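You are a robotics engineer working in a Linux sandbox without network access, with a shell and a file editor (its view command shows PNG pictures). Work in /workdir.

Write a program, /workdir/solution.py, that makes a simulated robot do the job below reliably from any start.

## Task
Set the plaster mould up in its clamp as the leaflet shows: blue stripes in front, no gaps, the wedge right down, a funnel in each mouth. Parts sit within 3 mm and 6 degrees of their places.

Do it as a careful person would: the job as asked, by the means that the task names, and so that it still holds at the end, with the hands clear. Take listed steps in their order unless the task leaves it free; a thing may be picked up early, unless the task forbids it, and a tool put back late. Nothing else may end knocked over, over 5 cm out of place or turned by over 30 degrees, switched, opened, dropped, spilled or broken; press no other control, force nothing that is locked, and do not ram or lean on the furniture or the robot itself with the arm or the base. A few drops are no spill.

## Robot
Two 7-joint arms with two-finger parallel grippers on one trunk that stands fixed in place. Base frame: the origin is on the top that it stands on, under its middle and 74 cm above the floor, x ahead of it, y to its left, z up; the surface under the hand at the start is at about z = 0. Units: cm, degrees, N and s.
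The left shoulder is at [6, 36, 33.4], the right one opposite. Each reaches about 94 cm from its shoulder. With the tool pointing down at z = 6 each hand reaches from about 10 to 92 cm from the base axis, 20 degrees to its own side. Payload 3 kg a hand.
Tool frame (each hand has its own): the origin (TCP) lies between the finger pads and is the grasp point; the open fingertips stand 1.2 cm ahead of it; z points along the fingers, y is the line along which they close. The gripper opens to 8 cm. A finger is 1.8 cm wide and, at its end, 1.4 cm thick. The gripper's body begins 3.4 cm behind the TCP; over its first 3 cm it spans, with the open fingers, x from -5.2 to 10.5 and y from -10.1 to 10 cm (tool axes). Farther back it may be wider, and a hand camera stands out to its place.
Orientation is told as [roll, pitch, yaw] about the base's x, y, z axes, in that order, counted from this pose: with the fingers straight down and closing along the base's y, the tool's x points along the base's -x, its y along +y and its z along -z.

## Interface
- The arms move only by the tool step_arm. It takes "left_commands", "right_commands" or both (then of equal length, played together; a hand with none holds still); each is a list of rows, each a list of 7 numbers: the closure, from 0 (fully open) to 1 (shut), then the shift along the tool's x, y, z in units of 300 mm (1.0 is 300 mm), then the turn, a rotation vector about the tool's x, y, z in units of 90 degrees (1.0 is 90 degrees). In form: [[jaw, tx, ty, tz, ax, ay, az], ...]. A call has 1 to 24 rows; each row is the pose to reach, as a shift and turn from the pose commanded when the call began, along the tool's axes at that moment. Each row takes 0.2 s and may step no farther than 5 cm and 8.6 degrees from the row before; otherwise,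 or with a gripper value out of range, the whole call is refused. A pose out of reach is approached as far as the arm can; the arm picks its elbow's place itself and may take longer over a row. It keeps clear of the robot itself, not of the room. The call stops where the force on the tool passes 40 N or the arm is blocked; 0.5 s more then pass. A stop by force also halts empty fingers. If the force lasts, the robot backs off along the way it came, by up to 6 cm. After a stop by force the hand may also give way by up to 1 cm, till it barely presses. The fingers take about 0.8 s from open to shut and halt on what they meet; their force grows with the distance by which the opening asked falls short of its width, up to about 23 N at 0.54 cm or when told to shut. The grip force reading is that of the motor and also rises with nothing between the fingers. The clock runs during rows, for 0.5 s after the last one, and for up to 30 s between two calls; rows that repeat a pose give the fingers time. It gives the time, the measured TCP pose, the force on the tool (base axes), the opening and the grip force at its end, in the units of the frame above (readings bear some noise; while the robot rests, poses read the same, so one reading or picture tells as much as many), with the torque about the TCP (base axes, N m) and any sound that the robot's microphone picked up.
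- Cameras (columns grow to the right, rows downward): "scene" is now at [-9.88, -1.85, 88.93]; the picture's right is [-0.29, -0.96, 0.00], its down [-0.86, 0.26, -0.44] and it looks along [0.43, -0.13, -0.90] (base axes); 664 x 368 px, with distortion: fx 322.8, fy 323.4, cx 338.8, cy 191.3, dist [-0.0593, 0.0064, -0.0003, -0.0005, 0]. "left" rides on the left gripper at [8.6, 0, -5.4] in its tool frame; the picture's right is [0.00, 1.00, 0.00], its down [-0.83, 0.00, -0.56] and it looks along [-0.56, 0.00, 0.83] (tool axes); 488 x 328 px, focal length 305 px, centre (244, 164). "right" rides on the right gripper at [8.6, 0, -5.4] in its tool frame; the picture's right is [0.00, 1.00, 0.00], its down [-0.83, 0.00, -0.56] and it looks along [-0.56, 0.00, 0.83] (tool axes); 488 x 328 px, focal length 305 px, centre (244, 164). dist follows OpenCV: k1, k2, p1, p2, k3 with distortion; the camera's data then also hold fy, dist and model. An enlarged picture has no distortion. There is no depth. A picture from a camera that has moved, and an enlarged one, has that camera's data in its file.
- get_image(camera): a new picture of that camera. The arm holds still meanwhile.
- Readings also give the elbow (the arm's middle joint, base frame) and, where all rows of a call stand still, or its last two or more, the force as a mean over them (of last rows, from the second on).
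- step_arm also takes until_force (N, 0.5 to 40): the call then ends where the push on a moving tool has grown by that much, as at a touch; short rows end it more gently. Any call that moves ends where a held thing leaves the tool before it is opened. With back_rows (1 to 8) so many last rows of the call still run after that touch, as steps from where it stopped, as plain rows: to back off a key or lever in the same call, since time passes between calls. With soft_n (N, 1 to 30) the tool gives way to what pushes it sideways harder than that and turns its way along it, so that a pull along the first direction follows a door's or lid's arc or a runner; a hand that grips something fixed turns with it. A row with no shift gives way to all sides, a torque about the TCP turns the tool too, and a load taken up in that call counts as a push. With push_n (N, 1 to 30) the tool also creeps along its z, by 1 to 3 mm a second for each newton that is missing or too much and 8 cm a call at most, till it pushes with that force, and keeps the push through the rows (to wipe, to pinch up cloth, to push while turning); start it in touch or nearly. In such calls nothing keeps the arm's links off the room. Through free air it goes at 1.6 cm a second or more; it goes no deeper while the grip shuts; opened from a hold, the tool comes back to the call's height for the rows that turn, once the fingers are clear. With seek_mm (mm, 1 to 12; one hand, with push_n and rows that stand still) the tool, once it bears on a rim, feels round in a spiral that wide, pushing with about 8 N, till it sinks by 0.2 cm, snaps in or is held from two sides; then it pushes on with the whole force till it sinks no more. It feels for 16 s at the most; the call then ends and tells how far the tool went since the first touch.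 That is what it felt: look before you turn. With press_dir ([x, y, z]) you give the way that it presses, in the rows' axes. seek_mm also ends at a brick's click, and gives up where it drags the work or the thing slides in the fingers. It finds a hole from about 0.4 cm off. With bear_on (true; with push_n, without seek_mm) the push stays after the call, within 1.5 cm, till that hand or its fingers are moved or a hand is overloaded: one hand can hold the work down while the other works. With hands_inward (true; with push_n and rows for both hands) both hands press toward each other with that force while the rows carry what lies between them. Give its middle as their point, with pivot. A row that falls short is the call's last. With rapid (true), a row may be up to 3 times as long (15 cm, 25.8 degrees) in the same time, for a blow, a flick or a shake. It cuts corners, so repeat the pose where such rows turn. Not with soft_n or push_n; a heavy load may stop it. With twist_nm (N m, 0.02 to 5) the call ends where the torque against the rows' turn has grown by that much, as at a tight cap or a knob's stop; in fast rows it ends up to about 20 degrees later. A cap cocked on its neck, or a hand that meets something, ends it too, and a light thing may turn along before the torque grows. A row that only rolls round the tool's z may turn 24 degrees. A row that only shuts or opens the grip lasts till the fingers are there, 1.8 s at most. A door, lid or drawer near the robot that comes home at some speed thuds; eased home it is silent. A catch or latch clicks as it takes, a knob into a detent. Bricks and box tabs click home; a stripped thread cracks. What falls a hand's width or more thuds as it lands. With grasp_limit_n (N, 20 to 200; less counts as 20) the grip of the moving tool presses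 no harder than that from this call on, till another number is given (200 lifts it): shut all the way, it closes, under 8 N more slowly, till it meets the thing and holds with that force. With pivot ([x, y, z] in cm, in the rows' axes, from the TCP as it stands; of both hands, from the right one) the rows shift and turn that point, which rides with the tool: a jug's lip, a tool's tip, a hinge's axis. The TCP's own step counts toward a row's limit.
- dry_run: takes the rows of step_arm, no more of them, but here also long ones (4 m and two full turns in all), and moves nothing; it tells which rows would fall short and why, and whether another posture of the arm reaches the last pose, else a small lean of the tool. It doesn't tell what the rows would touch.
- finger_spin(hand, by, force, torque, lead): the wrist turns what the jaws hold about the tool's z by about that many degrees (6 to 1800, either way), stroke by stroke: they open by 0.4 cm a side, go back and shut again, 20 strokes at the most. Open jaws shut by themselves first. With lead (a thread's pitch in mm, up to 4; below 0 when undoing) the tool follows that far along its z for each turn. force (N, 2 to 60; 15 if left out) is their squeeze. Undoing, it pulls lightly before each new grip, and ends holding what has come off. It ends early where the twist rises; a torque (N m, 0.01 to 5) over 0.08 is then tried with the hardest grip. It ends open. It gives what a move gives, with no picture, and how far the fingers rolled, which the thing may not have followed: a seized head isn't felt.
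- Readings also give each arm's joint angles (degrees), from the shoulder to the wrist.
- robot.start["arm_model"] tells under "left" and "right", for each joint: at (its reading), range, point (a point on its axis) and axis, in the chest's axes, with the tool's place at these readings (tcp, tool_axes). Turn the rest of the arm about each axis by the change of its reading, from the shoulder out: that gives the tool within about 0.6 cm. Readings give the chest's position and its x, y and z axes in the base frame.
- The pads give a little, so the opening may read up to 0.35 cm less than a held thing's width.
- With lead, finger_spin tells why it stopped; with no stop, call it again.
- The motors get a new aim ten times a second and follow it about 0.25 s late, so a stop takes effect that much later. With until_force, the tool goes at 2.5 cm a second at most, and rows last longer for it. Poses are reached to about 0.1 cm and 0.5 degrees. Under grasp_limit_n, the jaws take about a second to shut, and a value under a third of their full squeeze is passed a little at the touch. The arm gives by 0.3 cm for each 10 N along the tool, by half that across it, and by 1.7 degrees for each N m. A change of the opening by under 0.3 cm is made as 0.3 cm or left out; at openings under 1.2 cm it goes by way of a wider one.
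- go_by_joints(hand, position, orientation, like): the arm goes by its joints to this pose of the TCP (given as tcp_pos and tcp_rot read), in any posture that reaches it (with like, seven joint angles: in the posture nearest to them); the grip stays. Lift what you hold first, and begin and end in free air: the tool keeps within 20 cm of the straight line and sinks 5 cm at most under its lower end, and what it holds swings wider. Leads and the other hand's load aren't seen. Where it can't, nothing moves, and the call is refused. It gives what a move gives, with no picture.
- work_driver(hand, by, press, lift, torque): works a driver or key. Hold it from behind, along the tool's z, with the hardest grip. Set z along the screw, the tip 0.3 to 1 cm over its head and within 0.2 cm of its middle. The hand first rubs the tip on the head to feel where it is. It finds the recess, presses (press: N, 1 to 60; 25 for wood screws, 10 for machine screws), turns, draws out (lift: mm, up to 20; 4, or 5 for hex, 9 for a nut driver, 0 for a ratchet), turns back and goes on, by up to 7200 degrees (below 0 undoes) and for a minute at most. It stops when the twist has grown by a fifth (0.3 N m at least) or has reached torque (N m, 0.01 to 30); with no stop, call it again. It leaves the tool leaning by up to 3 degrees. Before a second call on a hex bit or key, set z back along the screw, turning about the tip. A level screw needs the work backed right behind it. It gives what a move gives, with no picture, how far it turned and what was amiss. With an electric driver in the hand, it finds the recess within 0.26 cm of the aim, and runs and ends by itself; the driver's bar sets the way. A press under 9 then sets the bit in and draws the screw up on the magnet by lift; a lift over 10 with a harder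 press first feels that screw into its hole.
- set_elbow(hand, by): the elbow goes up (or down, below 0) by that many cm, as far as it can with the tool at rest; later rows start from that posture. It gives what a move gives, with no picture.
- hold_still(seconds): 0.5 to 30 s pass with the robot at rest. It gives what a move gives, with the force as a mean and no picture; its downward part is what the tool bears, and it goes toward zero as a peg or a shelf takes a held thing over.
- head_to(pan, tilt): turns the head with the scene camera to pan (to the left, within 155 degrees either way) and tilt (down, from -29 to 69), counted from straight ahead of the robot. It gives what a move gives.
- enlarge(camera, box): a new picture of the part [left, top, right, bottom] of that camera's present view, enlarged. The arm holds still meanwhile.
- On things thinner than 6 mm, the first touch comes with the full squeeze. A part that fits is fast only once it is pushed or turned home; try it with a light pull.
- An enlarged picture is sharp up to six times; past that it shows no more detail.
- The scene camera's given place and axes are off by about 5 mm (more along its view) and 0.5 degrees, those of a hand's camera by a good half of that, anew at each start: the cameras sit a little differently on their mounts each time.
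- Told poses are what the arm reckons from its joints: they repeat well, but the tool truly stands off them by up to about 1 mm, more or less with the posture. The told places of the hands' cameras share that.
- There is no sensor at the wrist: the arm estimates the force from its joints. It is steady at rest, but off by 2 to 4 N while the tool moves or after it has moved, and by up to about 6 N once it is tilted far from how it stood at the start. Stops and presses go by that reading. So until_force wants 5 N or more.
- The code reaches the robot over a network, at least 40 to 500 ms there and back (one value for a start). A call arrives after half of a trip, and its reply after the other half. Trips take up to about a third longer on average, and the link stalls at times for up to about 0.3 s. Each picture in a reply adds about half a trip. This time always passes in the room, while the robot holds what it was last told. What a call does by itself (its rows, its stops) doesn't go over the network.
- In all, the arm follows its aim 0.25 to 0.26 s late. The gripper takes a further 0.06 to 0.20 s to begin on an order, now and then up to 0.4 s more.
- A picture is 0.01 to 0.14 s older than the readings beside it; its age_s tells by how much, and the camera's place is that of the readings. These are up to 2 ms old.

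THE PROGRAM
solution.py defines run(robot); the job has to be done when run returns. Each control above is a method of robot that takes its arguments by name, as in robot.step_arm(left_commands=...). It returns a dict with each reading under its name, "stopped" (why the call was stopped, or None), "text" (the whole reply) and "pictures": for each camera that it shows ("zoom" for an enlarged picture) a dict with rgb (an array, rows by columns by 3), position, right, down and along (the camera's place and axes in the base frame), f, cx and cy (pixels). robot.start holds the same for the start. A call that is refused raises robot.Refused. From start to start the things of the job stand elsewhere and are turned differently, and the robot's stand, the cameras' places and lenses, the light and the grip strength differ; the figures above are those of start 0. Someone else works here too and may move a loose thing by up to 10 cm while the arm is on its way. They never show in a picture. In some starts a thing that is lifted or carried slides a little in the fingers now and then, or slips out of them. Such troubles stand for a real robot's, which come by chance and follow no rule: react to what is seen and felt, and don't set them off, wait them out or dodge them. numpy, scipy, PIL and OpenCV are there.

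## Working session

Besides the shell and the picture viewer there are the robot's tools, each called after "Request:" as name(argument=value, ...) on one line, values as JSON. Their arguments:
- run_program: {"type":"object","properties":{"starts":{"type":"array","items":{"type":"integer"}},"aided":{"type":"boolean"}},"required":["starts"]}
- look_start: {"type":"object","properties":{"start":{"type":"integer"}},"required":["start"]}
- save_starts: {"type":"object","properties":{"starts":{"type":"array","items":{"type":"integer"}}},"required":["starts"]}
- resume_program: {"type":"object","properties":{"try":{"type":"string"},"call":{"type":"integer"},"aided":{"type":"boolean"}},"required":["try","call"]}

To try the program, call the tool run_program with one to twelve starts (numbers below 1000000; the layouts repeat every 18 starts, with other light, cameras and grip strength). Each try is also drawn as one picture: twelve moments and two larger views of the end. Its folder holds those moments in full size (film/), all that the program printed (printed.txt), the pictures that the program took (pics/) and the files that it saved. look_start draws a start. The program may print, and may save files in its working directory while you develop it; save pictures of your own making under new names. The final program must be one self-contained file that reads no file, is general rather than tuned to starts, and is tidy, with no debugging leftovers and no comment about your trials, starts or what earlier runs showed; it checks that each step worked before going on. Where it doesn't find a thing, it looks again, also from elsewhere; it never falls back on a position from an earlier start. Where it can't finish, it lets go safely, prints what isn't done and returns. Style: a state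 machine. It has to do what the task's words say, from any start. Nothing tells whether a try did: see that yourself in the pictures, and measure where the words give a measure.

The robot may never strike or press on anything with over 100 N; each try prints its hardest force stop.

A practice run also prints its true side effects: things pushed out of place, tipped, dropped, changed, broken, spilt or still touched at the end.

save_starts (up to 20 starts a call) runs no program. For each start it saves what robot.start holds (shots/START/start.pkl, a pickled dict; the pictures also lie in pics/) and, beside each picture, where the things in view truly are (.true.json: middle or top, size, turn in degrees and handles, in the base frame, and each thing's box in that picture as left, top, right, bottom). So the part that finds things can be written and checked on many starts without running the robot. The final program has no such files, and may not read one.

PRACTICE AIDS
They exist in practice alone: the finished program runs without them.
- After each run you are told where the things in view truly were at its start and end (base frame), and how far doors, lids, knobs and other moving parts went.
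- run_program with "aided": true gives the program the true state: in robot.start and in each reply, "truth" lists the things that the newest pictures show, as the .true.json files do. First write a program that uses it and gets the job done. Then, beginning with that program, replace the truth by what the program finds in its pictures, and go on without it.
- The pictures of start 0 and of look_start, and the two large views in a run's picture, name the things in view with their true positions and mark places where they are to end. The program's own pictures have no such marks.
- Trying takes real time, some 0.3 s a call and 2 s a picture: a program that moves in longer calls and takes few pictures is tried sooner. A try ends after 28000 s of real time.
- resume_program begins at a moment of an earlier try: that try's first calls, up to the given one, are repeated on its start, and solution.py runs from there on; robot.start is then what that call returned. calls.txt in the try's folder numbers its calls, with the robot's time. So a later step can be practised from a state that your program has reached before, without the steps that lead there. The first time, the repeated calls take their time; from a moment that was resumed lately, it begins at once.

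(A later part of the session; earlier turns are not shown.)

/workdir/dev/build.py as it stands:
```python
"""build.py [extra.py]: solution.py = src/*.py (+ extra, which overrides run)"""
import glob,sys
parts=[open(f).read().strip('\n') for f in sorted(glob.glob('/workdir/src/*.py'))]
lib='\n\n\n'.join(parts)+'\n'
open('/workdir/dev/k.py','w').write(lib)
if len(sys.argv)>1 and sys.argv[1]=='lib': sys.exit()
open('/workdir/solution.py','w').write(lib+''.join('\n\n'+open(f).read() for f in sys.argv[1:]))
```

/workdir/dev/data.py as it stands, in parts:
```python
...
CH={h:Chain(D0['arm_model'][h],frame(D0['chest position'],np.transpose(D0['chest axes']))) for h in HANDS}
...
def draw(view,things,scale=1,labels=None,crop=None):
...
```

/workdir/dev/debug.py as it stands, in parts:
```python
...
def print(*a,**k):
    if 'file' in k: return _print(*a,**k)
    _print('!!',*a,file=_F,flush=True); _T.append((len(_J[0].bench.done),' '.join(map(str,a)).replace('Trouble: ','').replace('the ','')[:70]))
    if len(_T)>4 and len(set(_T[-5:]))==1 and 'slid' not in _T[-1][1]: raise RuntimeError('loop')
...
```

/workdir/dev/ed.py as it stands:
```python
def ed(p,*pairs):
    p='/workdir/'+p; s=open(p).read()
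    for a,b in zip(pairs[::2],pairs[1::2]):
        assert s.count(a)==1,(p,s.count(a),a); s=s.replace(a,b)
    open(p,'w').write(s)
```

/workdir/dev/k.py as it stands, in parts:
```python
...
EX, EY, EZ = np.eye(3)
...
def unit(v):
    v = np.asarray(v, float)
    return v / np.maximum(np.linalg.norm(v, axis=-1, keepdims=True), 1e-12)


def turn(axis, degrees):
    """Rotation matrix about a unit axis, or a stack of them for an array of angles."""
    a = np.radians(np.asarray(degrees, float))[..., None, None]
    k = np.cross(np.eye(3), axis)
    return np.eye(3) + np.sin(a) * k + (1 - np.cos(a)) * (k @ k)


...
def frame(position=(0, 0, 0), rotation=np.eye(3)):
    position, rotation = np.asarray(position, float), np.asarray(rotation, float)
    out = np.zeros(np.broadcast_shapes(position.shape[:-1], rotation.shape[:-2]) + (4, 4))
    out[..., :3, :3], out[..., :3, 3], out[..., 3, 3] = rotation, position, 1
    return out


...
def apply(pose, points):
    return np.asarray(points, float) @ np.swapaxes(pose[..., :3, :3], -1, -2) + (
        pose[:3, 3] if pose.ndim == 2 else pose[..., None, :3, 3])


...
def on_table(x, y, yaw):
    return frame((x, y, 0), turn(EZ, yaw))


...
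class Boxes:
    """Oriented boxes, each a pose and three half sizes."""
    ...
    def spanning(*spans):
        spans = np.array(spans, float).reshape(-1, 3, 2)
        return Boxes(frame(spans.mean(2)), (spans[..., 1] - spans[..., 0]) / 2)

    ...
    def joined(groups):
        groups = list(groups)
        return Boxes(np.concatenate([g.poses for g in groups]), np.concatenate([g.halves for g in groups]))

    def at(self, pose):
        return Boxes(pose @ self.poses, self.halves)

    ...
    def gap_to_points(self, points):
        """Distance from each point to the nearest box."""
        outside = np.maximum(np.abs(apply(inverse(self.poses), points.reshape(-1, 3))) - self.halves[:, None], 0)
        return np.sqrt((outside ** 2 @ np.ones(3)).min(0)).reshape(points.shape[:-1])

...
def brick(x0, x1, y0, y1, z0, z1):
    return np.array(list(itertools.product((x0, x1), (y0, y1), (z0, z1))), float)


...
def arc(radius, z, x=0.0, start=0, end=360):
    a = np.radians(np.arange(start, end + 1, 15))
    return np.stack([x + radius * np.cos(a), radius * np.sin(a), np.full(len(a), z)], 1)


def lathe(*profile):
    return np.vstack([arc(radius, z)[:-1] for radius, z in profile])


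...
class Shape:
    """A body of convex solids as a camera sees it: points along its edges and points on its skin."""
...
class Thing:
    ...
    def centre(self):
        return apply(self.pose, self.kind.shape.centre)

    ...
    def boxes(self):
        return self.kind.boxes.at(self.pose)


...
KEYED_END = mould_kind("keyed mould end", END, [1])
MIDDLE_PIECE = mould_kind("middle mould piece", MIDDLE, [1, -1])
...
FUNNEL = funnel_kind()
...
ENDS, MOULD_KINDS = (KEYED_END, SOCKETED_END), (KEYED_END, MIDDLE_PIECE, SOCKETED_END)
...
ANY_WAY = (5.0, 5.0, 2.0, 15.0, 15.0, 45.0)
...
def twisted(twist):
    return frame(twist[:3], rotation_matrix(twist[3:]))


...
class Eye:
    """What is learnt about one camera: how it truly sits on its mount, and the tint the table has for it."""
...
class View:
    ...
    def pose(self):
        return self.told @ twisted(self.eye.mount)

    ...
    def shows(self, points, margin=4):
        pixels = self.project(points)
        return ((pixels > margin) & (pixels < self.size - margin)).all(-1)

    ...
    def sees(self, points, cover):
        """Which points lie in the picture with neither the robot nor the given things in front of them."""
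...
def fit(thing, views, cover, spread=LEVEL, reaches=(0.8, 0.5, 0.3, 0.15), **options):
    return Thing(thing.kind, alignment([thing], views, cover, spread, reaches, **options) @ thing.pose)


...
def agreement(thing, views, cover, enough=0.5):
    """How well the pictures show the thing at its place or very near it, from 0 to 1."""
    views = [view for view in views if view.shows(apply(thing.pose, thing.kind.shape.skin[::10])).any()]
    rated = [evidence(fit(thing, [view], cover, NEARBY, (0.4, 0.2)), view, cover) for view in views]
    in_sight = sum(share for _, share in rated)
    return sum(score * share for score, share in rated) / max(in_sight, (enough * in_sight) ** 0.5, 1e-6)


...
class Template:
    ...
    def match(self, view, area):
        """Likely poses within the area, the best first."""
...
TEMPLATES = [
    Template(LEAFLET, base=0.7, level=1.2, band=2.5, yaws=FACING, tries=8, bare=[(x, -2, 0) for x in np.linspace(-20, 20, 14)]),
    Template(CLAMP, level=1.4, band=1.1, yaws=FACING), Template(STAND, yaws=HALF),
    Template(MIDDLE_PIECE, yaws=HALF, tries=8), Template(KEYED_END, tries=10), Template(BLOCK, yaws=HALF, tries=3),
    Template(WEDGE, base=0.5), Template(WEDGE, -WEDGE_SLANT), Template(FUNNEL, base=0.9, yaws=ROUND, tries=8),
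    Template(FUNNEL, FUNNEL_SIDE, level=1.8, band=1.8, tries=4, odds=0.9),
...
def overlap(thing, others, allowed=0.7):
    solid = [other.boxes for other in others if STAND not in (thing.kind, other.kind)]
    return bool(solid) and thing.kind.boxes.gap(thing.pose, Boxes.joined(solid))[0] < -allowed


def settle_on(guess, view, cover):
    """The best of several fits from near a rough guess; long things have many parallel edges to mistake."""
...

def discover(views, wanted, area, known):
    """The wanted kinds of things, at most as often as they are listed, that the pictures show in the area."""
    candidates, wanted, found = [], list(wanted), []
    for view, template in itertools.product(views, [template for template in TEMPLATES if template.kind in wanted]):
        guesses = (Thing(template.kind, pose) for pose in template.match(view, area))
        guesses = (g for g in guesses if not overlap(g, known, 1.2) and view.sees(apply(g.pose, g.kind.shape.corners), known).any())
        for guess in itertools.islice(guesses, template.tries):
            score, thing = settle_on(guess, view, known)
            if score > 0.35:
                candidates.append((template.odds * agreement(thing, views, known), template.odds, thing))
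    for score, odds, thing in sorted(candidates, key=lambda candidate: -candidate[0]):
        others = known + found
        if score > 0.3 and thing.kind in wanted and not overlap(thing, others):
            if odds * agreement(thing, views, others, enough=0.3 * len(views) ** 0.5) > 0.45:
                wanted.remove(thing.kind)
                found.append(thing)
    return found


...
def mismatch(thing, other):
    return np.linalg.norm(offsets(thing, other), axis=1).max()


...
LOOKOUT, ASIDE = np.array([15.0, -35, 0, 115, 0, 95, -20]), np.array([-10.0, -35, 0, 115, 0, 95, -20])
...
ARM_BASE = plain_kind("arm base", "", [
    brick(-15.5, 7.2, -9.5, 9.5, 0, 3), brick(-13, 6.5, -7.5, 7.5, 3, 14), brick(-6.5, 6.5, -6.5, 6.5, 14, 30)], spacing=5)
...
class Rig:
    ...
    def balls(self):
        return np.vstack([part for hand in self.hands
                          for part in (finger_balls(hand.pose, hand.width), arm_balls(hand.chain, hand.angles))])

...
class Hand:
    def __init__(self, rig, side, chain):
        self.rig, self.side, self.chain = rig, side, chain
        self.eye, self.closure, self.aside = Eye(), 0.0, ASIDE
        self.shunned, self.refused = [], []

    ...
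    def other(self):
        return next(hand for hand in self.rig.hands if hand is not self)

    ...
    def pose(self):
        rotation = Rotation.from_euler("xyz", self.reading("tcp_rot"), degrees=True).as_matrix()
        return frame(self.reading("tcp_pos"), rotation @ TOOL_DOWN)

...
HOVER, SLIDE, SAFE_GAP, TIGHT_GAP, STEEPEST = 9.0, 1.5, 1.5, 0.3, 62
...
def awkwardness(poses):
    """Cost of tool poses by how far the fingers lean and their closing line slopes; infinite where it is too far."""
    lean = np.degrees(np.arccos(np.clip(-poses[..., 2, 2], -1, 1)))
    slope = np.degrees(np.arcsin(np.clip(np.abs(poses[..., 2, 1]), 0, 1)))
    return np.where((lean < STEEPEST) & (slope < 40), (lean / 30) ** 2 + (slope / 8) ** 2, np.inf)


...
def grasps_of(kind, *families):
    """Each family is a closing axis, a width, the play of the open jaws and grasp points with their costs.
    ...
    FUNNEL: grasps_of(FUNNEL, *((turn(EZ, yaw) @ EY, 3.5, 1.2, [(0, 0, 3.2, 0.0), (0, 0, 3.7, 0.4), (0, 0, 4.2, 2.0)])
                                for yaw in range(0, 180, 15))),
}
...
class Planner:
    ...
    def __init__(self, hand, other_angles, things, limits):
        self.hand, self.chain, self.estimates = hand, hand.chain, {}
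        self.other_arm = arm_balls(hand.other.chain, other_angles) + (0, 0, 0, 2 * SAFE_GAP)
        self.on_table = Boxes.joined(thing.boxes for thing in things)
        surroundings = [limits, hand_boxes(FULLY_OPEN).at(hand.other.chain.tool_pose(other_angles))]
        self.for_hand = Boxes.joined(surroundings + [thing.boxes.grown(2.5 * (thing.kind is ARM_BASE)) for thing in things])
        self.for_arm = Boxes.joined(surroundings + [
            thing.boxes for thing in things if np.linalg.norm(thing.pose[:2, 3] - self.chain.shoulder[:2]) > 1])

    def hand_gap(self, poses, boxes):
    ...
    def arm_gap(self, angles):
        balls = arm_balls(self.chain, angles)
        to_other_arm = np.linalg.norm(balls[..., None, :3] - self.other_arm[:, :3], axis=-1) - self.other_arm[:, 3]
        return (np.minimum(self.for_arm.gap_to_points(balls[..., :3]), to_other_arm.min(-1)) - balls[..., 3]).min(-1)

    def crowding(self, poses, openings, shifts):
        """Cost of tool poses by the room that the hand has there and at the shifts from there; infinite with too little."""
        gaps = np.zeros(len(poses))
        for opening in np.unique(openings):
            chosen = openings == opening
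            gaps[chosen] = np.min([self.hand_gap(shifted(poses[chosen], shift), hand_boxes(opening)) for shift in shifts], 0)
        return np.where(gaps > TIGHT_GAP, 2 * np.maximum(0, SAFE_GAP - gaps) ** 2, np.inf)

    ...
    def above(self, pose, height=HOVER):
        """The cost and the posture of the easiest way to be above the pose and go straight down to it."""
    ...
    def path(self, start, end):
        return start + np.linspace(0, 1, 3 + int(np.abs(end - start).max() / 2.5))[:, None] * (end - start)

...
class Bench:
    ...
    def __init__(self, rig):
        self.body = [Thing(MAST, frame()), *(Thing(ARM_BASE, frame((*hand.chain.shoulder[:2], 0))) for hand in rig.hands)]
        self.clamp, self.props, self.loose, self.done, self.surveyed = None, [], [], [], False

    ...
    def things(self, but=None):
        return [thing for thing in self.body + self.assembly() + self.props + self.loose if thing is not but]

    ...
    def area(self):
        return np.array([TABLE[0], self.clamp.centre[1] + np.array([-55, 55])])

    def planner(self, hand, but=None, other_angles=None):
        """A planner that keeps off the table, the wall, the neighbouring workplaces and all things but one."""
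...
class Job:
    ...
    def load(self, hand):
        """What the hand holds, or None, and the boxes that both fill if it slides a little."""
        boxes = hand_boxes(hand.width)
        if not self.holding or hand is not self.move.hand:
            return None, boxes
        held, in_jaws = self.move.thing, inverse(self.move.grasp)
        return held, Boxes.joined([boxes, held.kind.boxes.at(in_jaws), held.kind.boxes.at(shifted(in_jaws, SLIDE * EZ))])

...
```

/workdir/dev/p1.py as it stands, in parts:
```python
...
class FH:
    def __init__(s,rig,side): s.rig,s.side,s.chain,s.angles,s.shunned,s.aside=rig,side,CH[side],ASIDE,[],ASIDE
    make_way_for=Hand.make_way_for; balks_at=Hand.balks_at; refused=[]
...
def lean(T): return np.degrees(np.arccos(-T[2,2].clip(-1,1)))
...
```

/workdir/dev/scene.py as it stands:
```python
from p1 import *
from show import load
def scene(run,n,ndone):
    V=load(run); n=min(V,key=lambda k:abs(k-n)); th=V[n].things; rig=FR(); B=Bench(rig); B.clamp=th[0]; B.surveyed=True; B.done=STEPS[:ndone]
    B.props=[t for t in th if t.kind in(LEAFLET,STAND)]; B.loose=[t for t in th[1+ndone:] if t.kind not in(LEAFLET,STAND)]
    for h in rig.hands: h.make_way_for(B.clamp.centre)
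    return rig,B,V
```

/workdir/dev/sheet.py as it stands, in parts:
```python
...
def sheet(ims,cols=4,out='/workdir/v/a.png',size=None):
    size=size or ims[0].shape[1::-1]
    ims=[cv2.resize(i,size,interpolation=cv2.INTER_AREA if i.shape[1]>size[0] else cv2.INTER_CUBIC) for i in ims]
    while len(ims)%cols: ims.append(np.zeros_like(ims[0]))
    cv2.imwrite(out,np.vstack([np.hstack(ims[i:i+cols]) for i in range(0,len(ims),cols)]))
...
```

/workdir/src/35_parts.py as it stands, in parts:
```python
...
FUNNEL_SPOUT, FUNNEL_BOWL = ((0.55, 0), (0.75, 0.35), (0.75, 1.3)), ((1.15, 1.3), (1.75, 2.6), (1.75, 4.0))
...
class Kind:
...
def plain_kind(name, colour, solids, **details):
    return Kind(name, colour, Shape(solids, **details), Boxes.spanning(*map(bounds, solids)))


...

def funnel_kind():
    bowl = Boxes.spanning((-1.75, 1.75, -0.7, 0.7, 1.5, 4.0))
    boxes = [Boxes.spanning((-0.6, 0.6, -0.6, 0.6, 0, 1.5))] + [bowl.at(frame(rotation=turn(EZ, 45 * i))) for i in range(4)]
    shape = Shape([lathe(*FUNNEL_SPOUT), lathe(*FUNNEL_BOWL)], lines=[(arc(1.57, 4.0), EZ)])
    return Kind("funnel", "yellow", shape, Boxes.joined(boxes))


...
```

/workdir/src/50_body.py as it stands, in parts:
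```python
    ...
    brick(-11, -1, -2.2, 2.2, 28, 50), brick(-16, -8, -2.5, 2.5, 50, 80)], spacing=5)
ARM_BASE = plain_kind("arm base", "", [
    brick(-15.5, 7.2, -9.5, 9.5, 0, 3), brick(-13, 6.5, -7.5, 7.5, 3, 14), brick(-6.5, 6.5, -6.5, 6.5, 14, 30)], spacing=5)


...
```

```bash
cd /workdir/dev && cat > /tmp/e.py <<'E'
import sys; sys.path.insert(0,'/workdir/dev')
from ed import ed
ed('src/60_planning.py',
'''        to_other_arm = np.linalg.norm(balls[..., None, :3] - self.other_arm[:, :3], axis=-1) - self.other_arm[:, 3]
        return (np.minimum(self.for_arm.gap_to_points(balls[..., :3]), to_other_arm.min(-1)) - balls[..., 3]).min(-1)
''','''        shoulder, wrist = balls[..., :4, :], balls[..., -3:, :]
        to_itself = np.minimum(ball_gap(wrist, shoulder), gap_to_balls(self.own_base, wrist)) - SAFE_GAP
        return np.min([gap_to_balls(self.for_arm, balls), ball_gap(balls, self.other_arm), to_itself], 0)
''',
'''        self.for_arm = Boxes.joined(surroundings + [
            thing.boxes for thing in things if np.linalg.norm(thing.pose[:2, 3] - self.chain.shoulder[:2]) > 1])
''','''        self.for_arm = Boxes.joined(surroundings + [thing.boxes for thing in things if thing is not hand.base])
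''',
'gap_to_balls(self.own_base, wrist)','gap_to_balls(self.hand.base.boxes, wrist)')
ed('src/55_robot.py','''        self.eye, self.closure, self.aside = Eye(), 0.0, ASIDE
''','''        self.base = Thing(ARM_BASE, frame((*chain.shoulder[:2], 0)))
        self.eye, self.closure, self.aside = Eye(), 0.0, ASIDE
''')
ed('src/65_bench.py','''*(Thing(ARM_BASE, frame((*hand.chain.shoulder[:2], 0))) for hand in rig.hands)]''','''*(hand.base for hand in rig.hands)]''')
open('/workdir/src/50_body.py','a').write('''

def ball_gap(balls, others):
    spans = np.linalg.norm(balls[..., :, None, :3] - others[..., None, :, :3], axis=-1)
    return (spans - balls[..., :, None, 3] - others[..., None, :, 3]).min((-1, -2))


def gap_to_balls(boxes, balls):
    return (boxes.gap_to_points(balls[..., :3]) - balls[..., 3]).min(-1)
''')
ed('dev/p1.py','''=rig,side,CH[side],ASIDE,[],ASIDE''','''=rig,side,CH[side],ASIDE,[],ASIDE; s.base=Thing(ARM_BASE,frame((*s.chain.shoulder[:2],0)))''')
E
python3 /tmp/e.py; tail -22 ../src/50_body.py | head -14; python3 build.py lib; cat > s2.py <<'E'
from scene import *
rig,B,V=scene('022_start4',440,int(sys.argv[1]))
if len(B.done)<7: B.loose=[t for t in V[min(V,key=lambda k:abs(k-440))].things[9:] if t.kind is FUNNEL]
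B.loose=[t for t in B.loose if t.kind is FUNNEL]
L,R=rig.hands
import k
yaws=range(0,180,6)
g=grasps_of(FUNNEL,*((turn(EZ,y)@EY,3.5,1.2,[(0,0,3.7,.4),(0,0,4.2,1)]) for y in yaws))
allf=list(B.loose)
for alone in (0,1):
 for t in allf:
  if alone: B.loose=[t]
  for H in (L,R):
    P=B.planner(H,but=t); picks=t.pose@g.poses; c=g.costs+awkwardness(picks); u=np.flatnonzero(np.isfinite(c))
    cr=P.crowding(picks[u],g.openings[u],np.array([0,2,5,HOVER])[:,None]*EZ)
    tot=c[u]+cr; o=np.argsort(tot)[:np.isfinite(tot).sum()]
    res=[]
    for i in o:
        a=P.above(picks[u[i]])
        if a[1] is not None: res.append((tot[i]+a[0],tot[i],lean(picks[u[i]]),a[1]))
    res.sort(key=lambda r:r[0]); print(alone,t.centre.round(1),H.side,len(o),len(res),*([np.round(res[0][:3],1),res[0][3].round()] if res else []))
E
python3 s2.py 7
```

```text
def arm_balls(chain, angles):
    """Balls (x, y, z, radius) that cover an arm from its shoulder to its flange, for a stack of postures."""
    links = chain.links(angles)
    elbow, wrist = (apply(links[..., i, :, :], chain.points[i][None]) for i in (3, 4))
    flange = apply(links[..., 6, :, :] @ chain.tool, [(0, 0, -16), (0, 0, -23)])
    shoulder = apply(links[..., 0, :, :], chain.shoulder + np.array([[-6], [0], [6]]) * chain.axes[1])
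    upper = chain.shoulder + np.array([[0.25], [0.5], [0.75], [1.0]]) * (elbow - chain.shoulder)
    fore = elbow + np.array([[0.2], [0.4], [0.6], [0.8], [1.0]]) * (wrist - elbow)
    centres = np.concatenate([shoulder, upper, fore, flange], -2)
    radii = np.array([7.5, 7.5, 7.5, 8.0, 8.0, 9.0, 10.0, 9.0, 8.0, 9.5, 10.5, 9.0, 6.0, 7.5])
    return np.concatenate([centres, np.broadcast_to(radii[:, None], (*centres.shape[:-1], 1))], -1)

0 [ 39.4 -37.   10. ] left 2890 1197 [ 1.2  0.9 10. ] [ 63.  50.   3.  63.  -0.  57. -13.]
0 [ 39.4 -37.   10. ] right 2890 2144 [ 1.5  1.1 15. ] [  0. -17.  -2. 155.  -1.  57.  -1.]
0 [ 24.2 -34.3   2.9] left 34 2 [14.6  2.7 20. ] [  41.   89.   90.   51.  -72.  102. -121.]
0 [ 24.2 -34.3   2.9] right 86 3 [15.   5.5 40. ] [100.  70. -96. 165.  60. 108. -28.]
0 [ 26.4 -43.1   2.9] left 83 0
0 [ 26.4 -43.1   2.9] right 83 10 [11.2  3.8 26.4] [ 90.  69. -97. 165.  61.  93. -37.]
0 [ 25.3 -38.6   2.9] left 92 0
0 [ 25.3 -38.6   2.9] right 129 3 [19.4  3.9 28.9] [ 100.   67. -102.  169.   61.   95.  -26.]
1 [ 39.4 -37.   10. ] left 2890 1197 [ 1.2  0.9 10. ] [ 63.  50.   3.  63.  -0.  57. -13.]
1 [ 39.4 -37.   10. ] right 2890 2144 [ 1.5  1.1 15. ] [  0. -17.  -2. 155.  -1.  57.  -1.]
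1 [ 24.2 -34.3   2.9] left 208 121 [ 4.1  2.8 40. ] [53. 59. 23. 62. 17. 78. 62.]
1 [ 24.2 -34.3   2.9] right 468 153 [ 6.1  3.3 45. ] [ 12. -10.  -9. 164.   1.  71.   3.]
1 [ 26.4 -43.1   2.9] left 267 0
1 [ 26.4 -43.1   2.9] right 423 98 [ 4.8  2.4 36.4] [-17. -11.  -3. 164.  -1.  63.  -0.]
1 [ 25.3 -38.6   2.9] left 239 72 [ 4.5  2.3 34.3] [48. 61. 34. 66.  6. 60. 83.]
1 [ 25.3 -38.6   2.9] right 461 95 [ 6.3  4.3 44.1] [ -1.  -9.  -3. 163.  -5.  70.  -2.]
```

```bash
cd /workdir/dev && cat > /tmp/e.py <<'E'
import sys; sys.path.insert(0,'/workdir/dev')
from ed import ed
ed('src/50_body.py',
'''ARM_BASE = plain_kind("arm base", "", [
    brick(-15.5, 7.2, -9.5, 9.5, 0, 3), brick(-13, 6.5, -7.5, 7.5, 3, 14), brick(-6.5, 6.5, -6.5, 6.5, 14, 30)], spacing=5)
''','''ARM_BASE = plain_kind("arm base", "", [brick(-15.5, 7.2, -9.5, 9.5, 0, 3), brick(-13, 1, -7.5, 7.5, 3, 14), lathe((6.5, 0), (6.5, 30))], spacing=5)
ARM_BASE.boxes = Boxes.joined([Boxes.spanning((-15.5, 7.2, -9.5, 9.5, 0, 3), (-13, 1, -7.5, 7.5, 3, 14)), column(6.5, 0, 30)])
''')
ed('src/35_parts.py','''def funnel_kind():
    bowl = Boxes.spanning((-1.75, 1.75, -0.7, 0.7, 1.5, 4.0))
    boxes = [Boxes.spanning((-0.6, 0.6, -0.6, 0.6, 0, 1.5))] + [bowl.at(frame(rotation=turn(EZ, 45 * i))) for i in range(4)]
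    shape = Shape([lathe(*FUNNEL_SPOUT), lathe(*FUNNEL_BOWL)], lines=[(arc(1.57, 4.0), EZ)])
    return Kind("funnel", "yellow", shape, Boxes.joined(boxes))
''','''def column(radius, z0, z1):
    """Boxes that fill an upright cylinder."""
    slab = Boxes.spanning((-0.98 * radius, 0.98 * radius, -0.38 * radius, 0.38 * radius, z0, z1))
    return Boxes.joined(slab.at(on_table(0, 0, yaw)) for yaw in range(0, 180, 45))


def funnel_kind():
    shape = Shape([lathe(*FUNNEL_SPOUT), lathe(*FUNNEL_BOWL)], lines=[(arc(1.57, 4.0), EZ)])
    return Kind("funnel", "yellow", shape, Boxes.joined([Boxes.spanning((-0.6, 0.6, -0.6, 0.6, 0, 1.5)), column(1.75, 1.5, 4.0)]))
''')
E
python3 /tmp/e.py; python3 build.py lib; sed -i 's/for alone in (0,1)/for alone in (0,)/; s/^B.loose=\[t for t in B.loose if t.kind is FUNNEL\]/B.loose=[t for t in B.loose if t.kind is FUNNEL and t.centre[2]<5]/' s2.py; python3 s2.py 7;  sed -i 's/yaws=range(0,180,6)/yaws=range(0,180,10)/' s2.py; python3 s2.py 7
```

```text
0 [ 24.2 -34.3   2.9] left 67 6 [ 6.1  4.5 40. ] [ 37.  47.  40. 108.   4.   3. -52.]
0 [ 24.2 -34.3   2.9] right 141 23 [12.   5.5 45. ] [-123.   73.   87.  165.  -45.   87.   69.]
0 [ 26.4 -43.1   2.9] left 140 0
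0 [ 26.4 -43.1   2.9] right 189 24 [11.   3.6 26.4] [ 90.  69. -97. 165.  61.  93. -37.]
0 [ 25.3 -38.6   2.9] left 104 0
0 [ 25.3 -38.6   2.9] right 170 9 [11.3  4.2 33.9] [ 93.  74. -96. 165.  63. 105. -32.]
0 [ 24.2 -34.3   2.9] left 38 4 [ 6.1  4.5 40. ] [ 37.  47.  40. 108.   4.   3. -52.]
0 [ 24.2 -34.3   2.9] right 75 14 [11.9  5.5 45. ] [-125.   79.   85.  165.  -48.   90. -107.]
0 [ 26.4 -43.1   2.9] left 80 0
0 [ 26.4 -43.1   2.9] right 110 13 [10.6  4.1 26.4] [ 88.  80. -96. 164.  65. 103. -39.]
0 [ 25.3 -38.6   2.9] left 60 0
0 [ 25.3 -38.6   2.9] right 97 7 [12.9  5.  33.9] [-132.   82.   90.  166.  -56.   94.   69.]
```

```bash
cd /workdir/dev && cat > /tmp/e.py <<'E'
import sys; sys.path.insert(0,'/workdir/dev')
from ed import ed
ed('src/60_planning.py','for yaw in range(0, 180, 15))),','for yaw in range(0, 180, 10))),')
ed('src/45_finding.py',
'''def discover(views, wanted, area, known):
    """The wanted kinds of things, at most as often as they are listed, that the pictures show in the area."""
    candidates, wanted, found = [], list(wanted), []
    for view, template in itertools.product(views, [template for template in TEMPLATES if template.kind in wanted]):
        guesses = (Thing(template.kind, pose) for pose in template.match(view, area))
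        guesses = (g for g in guesses if not overlap(g, known, 1.2) and view.sees(apply(g.pose, g.kind.shape.corners), known).any())
        for guess in itertools.islice(guesses, template.tries):
            score, thing = settle_on(guess, view, known)
            if score > 0.35:
                candidates.append((template.odds * agreement(thing, views, known), template.odds, thing))
    for score, odds, thing in sorted(candidates, key=lambda candidate: -candidate[0]):
        others = known + found
        if score > 0.3 and thing.kind in wanted and not overlap(thing, others):
            if odds * agreement(thing, views, others, enough=0.3 * len(views) ** 0.5) > 0.45:
                wanted.remove(thing.kind)
                found.append(thing)
    return found
''','''def sightings(views, kinds, area, known, intrusion):
    """What single pictures seem to show resting on the table, no deeper in known things than the intrusion."""
    for view, template in itertools.product(views, [template for template in TEMPLATES if template.kind in kinds]):
        guesses = (Thing(template.kind, pose) for pose in template.match(view, area))
        guesses = (guess for guess in guesses if not overlap(guess, known, intrusion)
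                   and view.sees(apply(guess.pose, guess.kind.shape.corners), known).any())
        for guess in itertools.islice(guesses, template.tries):
            yield *settle_on(guess, view, known), template.odds, view


def discover(views, wanted, area, known, bar=0.45, credit=lambda thing: 1.0):
    """The wanted kinds of things, at most as often as they are listed, that the pictures show in the area."""
    candidates = [(odds * credit(thing), thing) for score, thing, odds, _ in sightings(views, wanted, area, known, 1.2) if score > 0.35]
    rated, wanted, found = [(odds * agreement(thing, views, known), odds, thing) for odds, thing in candidates], list(wanted), []
    for score, odds, thing in sorted(rated, key=lambda candidate: -candidate[0]):
        others = known + found
        if score > 0.3 and thing.kind in wanted and not overlap(thing, others):
            if odds * agreement(thing, views, others, enough=0.3 * len(views) ** 0.5) > bar:
                wanted.remove(thing.kind)
                found.append(thing)
    return found


def tumbled(views, kind, area, known, credit):
    """A thing that lies askew on or against others, found by shaking and fitting what looks a little like it."""
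    dice = np.random.default_rng(0)

    def rated(start, view):
        thing = fit(start, [other for other in views if other.shows(start.centre)], known, ANY_WAY)
        possible = not overlap(thing, known) and apply(thing.pose, kind.shape.corners)[:, 2].min() > -0.7
        return possible and credit(thing) * agreement(thing, views, known, enough=1.2), thing, view

    def shaken(thing, view):
        nearer = dice.choice([0, 4]) * abs(dice.normal()) * unit(view.pose[:3, 3] - thing.centre)
        twist = np.r_[dice.normal(0, 0.6, 3) + nearer, dice.normal(0, dice.choice([8, 25]), 3)]
        return rated(Thing(kind, frame(thing.centre) @ twisted(twist) @ frame(-thing.centre) @ thing.pose), view)

    pool = [rated(thing, view) for score, thing, _, view in sightings(views, [kind], area, known, 4) if score > 0.2]
    for breadth in (12, 8, 4, 2):
        best = []
        for entry in sorted(pool, key=lambda entry: -entry[0]):
            if all(mismatch(entry[1], other) > 2 for _, other, _ in best):
                best.append(entry)
        pool = best[:breadth] + [shaken(thing, view) for _, thing, view in best[:breadth] for _ in range(10)]
    return [thing for score, thing, _ in sorted(pool, key=lambda entry: -entry[0])[:1] if score > 0.62]
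''')
E
python3 /tmp/e.py; python3 build.py lib; cat > s3.py <<'E'
from scene import *
import k
def test(run,n0,n1,ndone,kind,drop):
    rig,B,V=scene(run,n1,ndone); B.loose=[t for t in B.loose if not drop(t)]
    views=[V[n] for n in V if n0<n<=n1]; t0=time.time()
    tr=[(x['name'][:8],x['centre'],x['tilt']) for v in views for x in v.truth or [] if x['tilt'] and 'leaf' not in x['name']]
    print(run,[v.n for v in views],sorted(set(map(str,tr))))
    r=tumbled(views,kind,B.area(),B.things(),lambda t:1)
    print([(t.centre.round(1),t.pose[2,:3].round(2),agreement(t,views,B.things())) for t in r],f'{time.time()-t0:.0f}s')
    sheet([draw(v,r) for v in views],3)
if __name__=='__main__':
    test('022_start21',310,335,4,KEYED_END,lambda t:t.kind in ENDS)
E
python3 s3.py; grep -n '^!!\|== survey' ../runs/021_start12/log.txt | head -8;  grep -n '^!!\|== survey' ../runs/021_start21/log.txt | head -12
```

```text
022_start21 [328, 332, 335] ["('socketed', [37.8, 8.2, 1.8], 90)"]
3:== survey #1
79:!! Trouble: the right arm was stopped on its way: stopped (right hand): the held thing left the tool; the commanded pose is now the measured one.
83:== survey #74
194:!! Trouble: the keyed mould end slipped from the jaws.
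199:== survey #163
367:!! Trouble: the left arm was stopped on its way: stopped (left hand): the held thing left the tool; the commanded pose is now the measured one.
371:== survey #295
522:!! Trouble: no middle mould piece is to be seen.
2:== survey #0
271:!! Trouble: the right arm was stopped on its way: stopped (right hand): the held thing left the tool; the commanded pose is now the measured one.
275:== survey #203
297:!! Trouble: there is no way to take the middle mould piece.
301:== survey #231
323:!! Trouble: there is no way to take the middle mould piece.
327:== survey #259
349:!! Trouble: there is no way to take the middle mould piece.
353:== survey #287
375:!! Trouble: there is no way to take the middle mould piece.
379:== survey #315
401:!! Trouble: there is no way to take the middle mould piece.Traceback (most recent call last):
  File "/workdir/dev/s3.py", line 12, in <module>
    test('022_start21',310,335,4,KEYED_END,lambda t:t.kind in ENDS)
    ~~~~^^^^^^^^^^^^^^^^^^^^^^^^^^^^^^^^^^^^^^^^^^^^^^^^^^^^^^^^^^^
  File "/workdir/dev/s3.py", line 8, in test
    r=tumbled(views,kind,B.area(),B.things(),lambda t:1)
  File "/workdir/dev/k.py", line 824, in tumbled
    for entry in sorted(pool, key=lambda entry: -entry[0]):
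                 ~~~~~~^^^^^^^^^^^^^^^^^^^^^^^^^^^^^^^^^^^
  File "/workdir/dev/k.py", line 824, in <lambda>
    for entry in sorted(pool, key=lambda entry: -entry[0]):
                                                ^^^^^^^^^
TypeError: The numpy boolean negative, the `-` operator, is not supported, use the `~` operator or the logical_not function instead.
```

```bash
cd /workdir/dev && cat > /tmp/e.py <<'E'
import sys; sys.path.insert(0,'/workdir/dev')
from ed import ed
ed('src/45_finding.py','''        return possible and credit(thing) * agreement(thing, views, known, enough=1.2), thing, view
''','''        return credit(thing) * agreement(thing, views, known, enough=1.2) if possible else 0, thing, view
''')
E
python3 /tmp/e.py; python3 build.py lib; grep -n '^!!\|== survey' ../runs/021_start12/log.txt | sed -n 9,12p; cat >> s3.py <<'E'
    test('021_start21',203,231,2,MIDDLE_PIECE,lambda t:t.kind is MIDDLE_PIECE and abs(t.pose[2,2])<.5)
    V=load('021_start12'); n=max(V); print(n,[ (t.kind.name[:4],t.centre.round()) for t in V[n].things])
    test('021_start12',n-50,n,3,MIDDLE_PIECE,lambda t:False)
E
python3 s3.py
```

```text
527:== survey #419
557:!! Trouble: no middle mould piece is to be seen.
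561:== survey #461
591:!! Trouble: no middle mould piece is to be seen.
022_start21 [328, 332, 335] ["('socketed', [37.8, 8.2, 1.8], 90)"]
[(array([37.9,  8.3,  1.9]), array([-0.99, -0.12,  0.07]), np.float64(0.9742240801018489))] 23s
021_start21 [221, 225, 228] ["('middle m', [32.9, -12.7, 3.2], 90)"]
[(array([ 33. , -12.7,   2.9]), array([ 0.92,  0.4 , -0.01]), np.float64(0.9167079401177417))] 28s
583 [('clam', array([39., -1.,  4.])), ('keye', array([39.,  9.,  5.])), ('midd', array([39.,  5.,  5.])), ('midd', array([39.,  1.,  5.])), ('leaf', array([64., -0., 13.])), ('funn', array([27., -2.,  1.])), ('sock', array([14.,  5.,  4.])), ('funn', array([28.,  3.,  3.])), ('funn', array([27., -2.,  3.])), ('funn', array([27., -6.,  3.])), ('wedg', array([ 25., -22.,   1.])), ('funn', array([28.,  8.,  3.]))]
021_start12 [534, 538, 541, 563, 567, 570, 573, 576, 580, 583] ["('middle m', [46.3, -23.1, 4.2], 66)", "('pressure', [52.1, -23.4, 2.6], 65)", "('red wedg', [24.6, -21.6, 0.8], 83)"]
[(array([ 46.5, -22.8,   4. ]), array([-0.01,  0.91,  0.42]), np.float64(0.7834207770845297))] 51s
```

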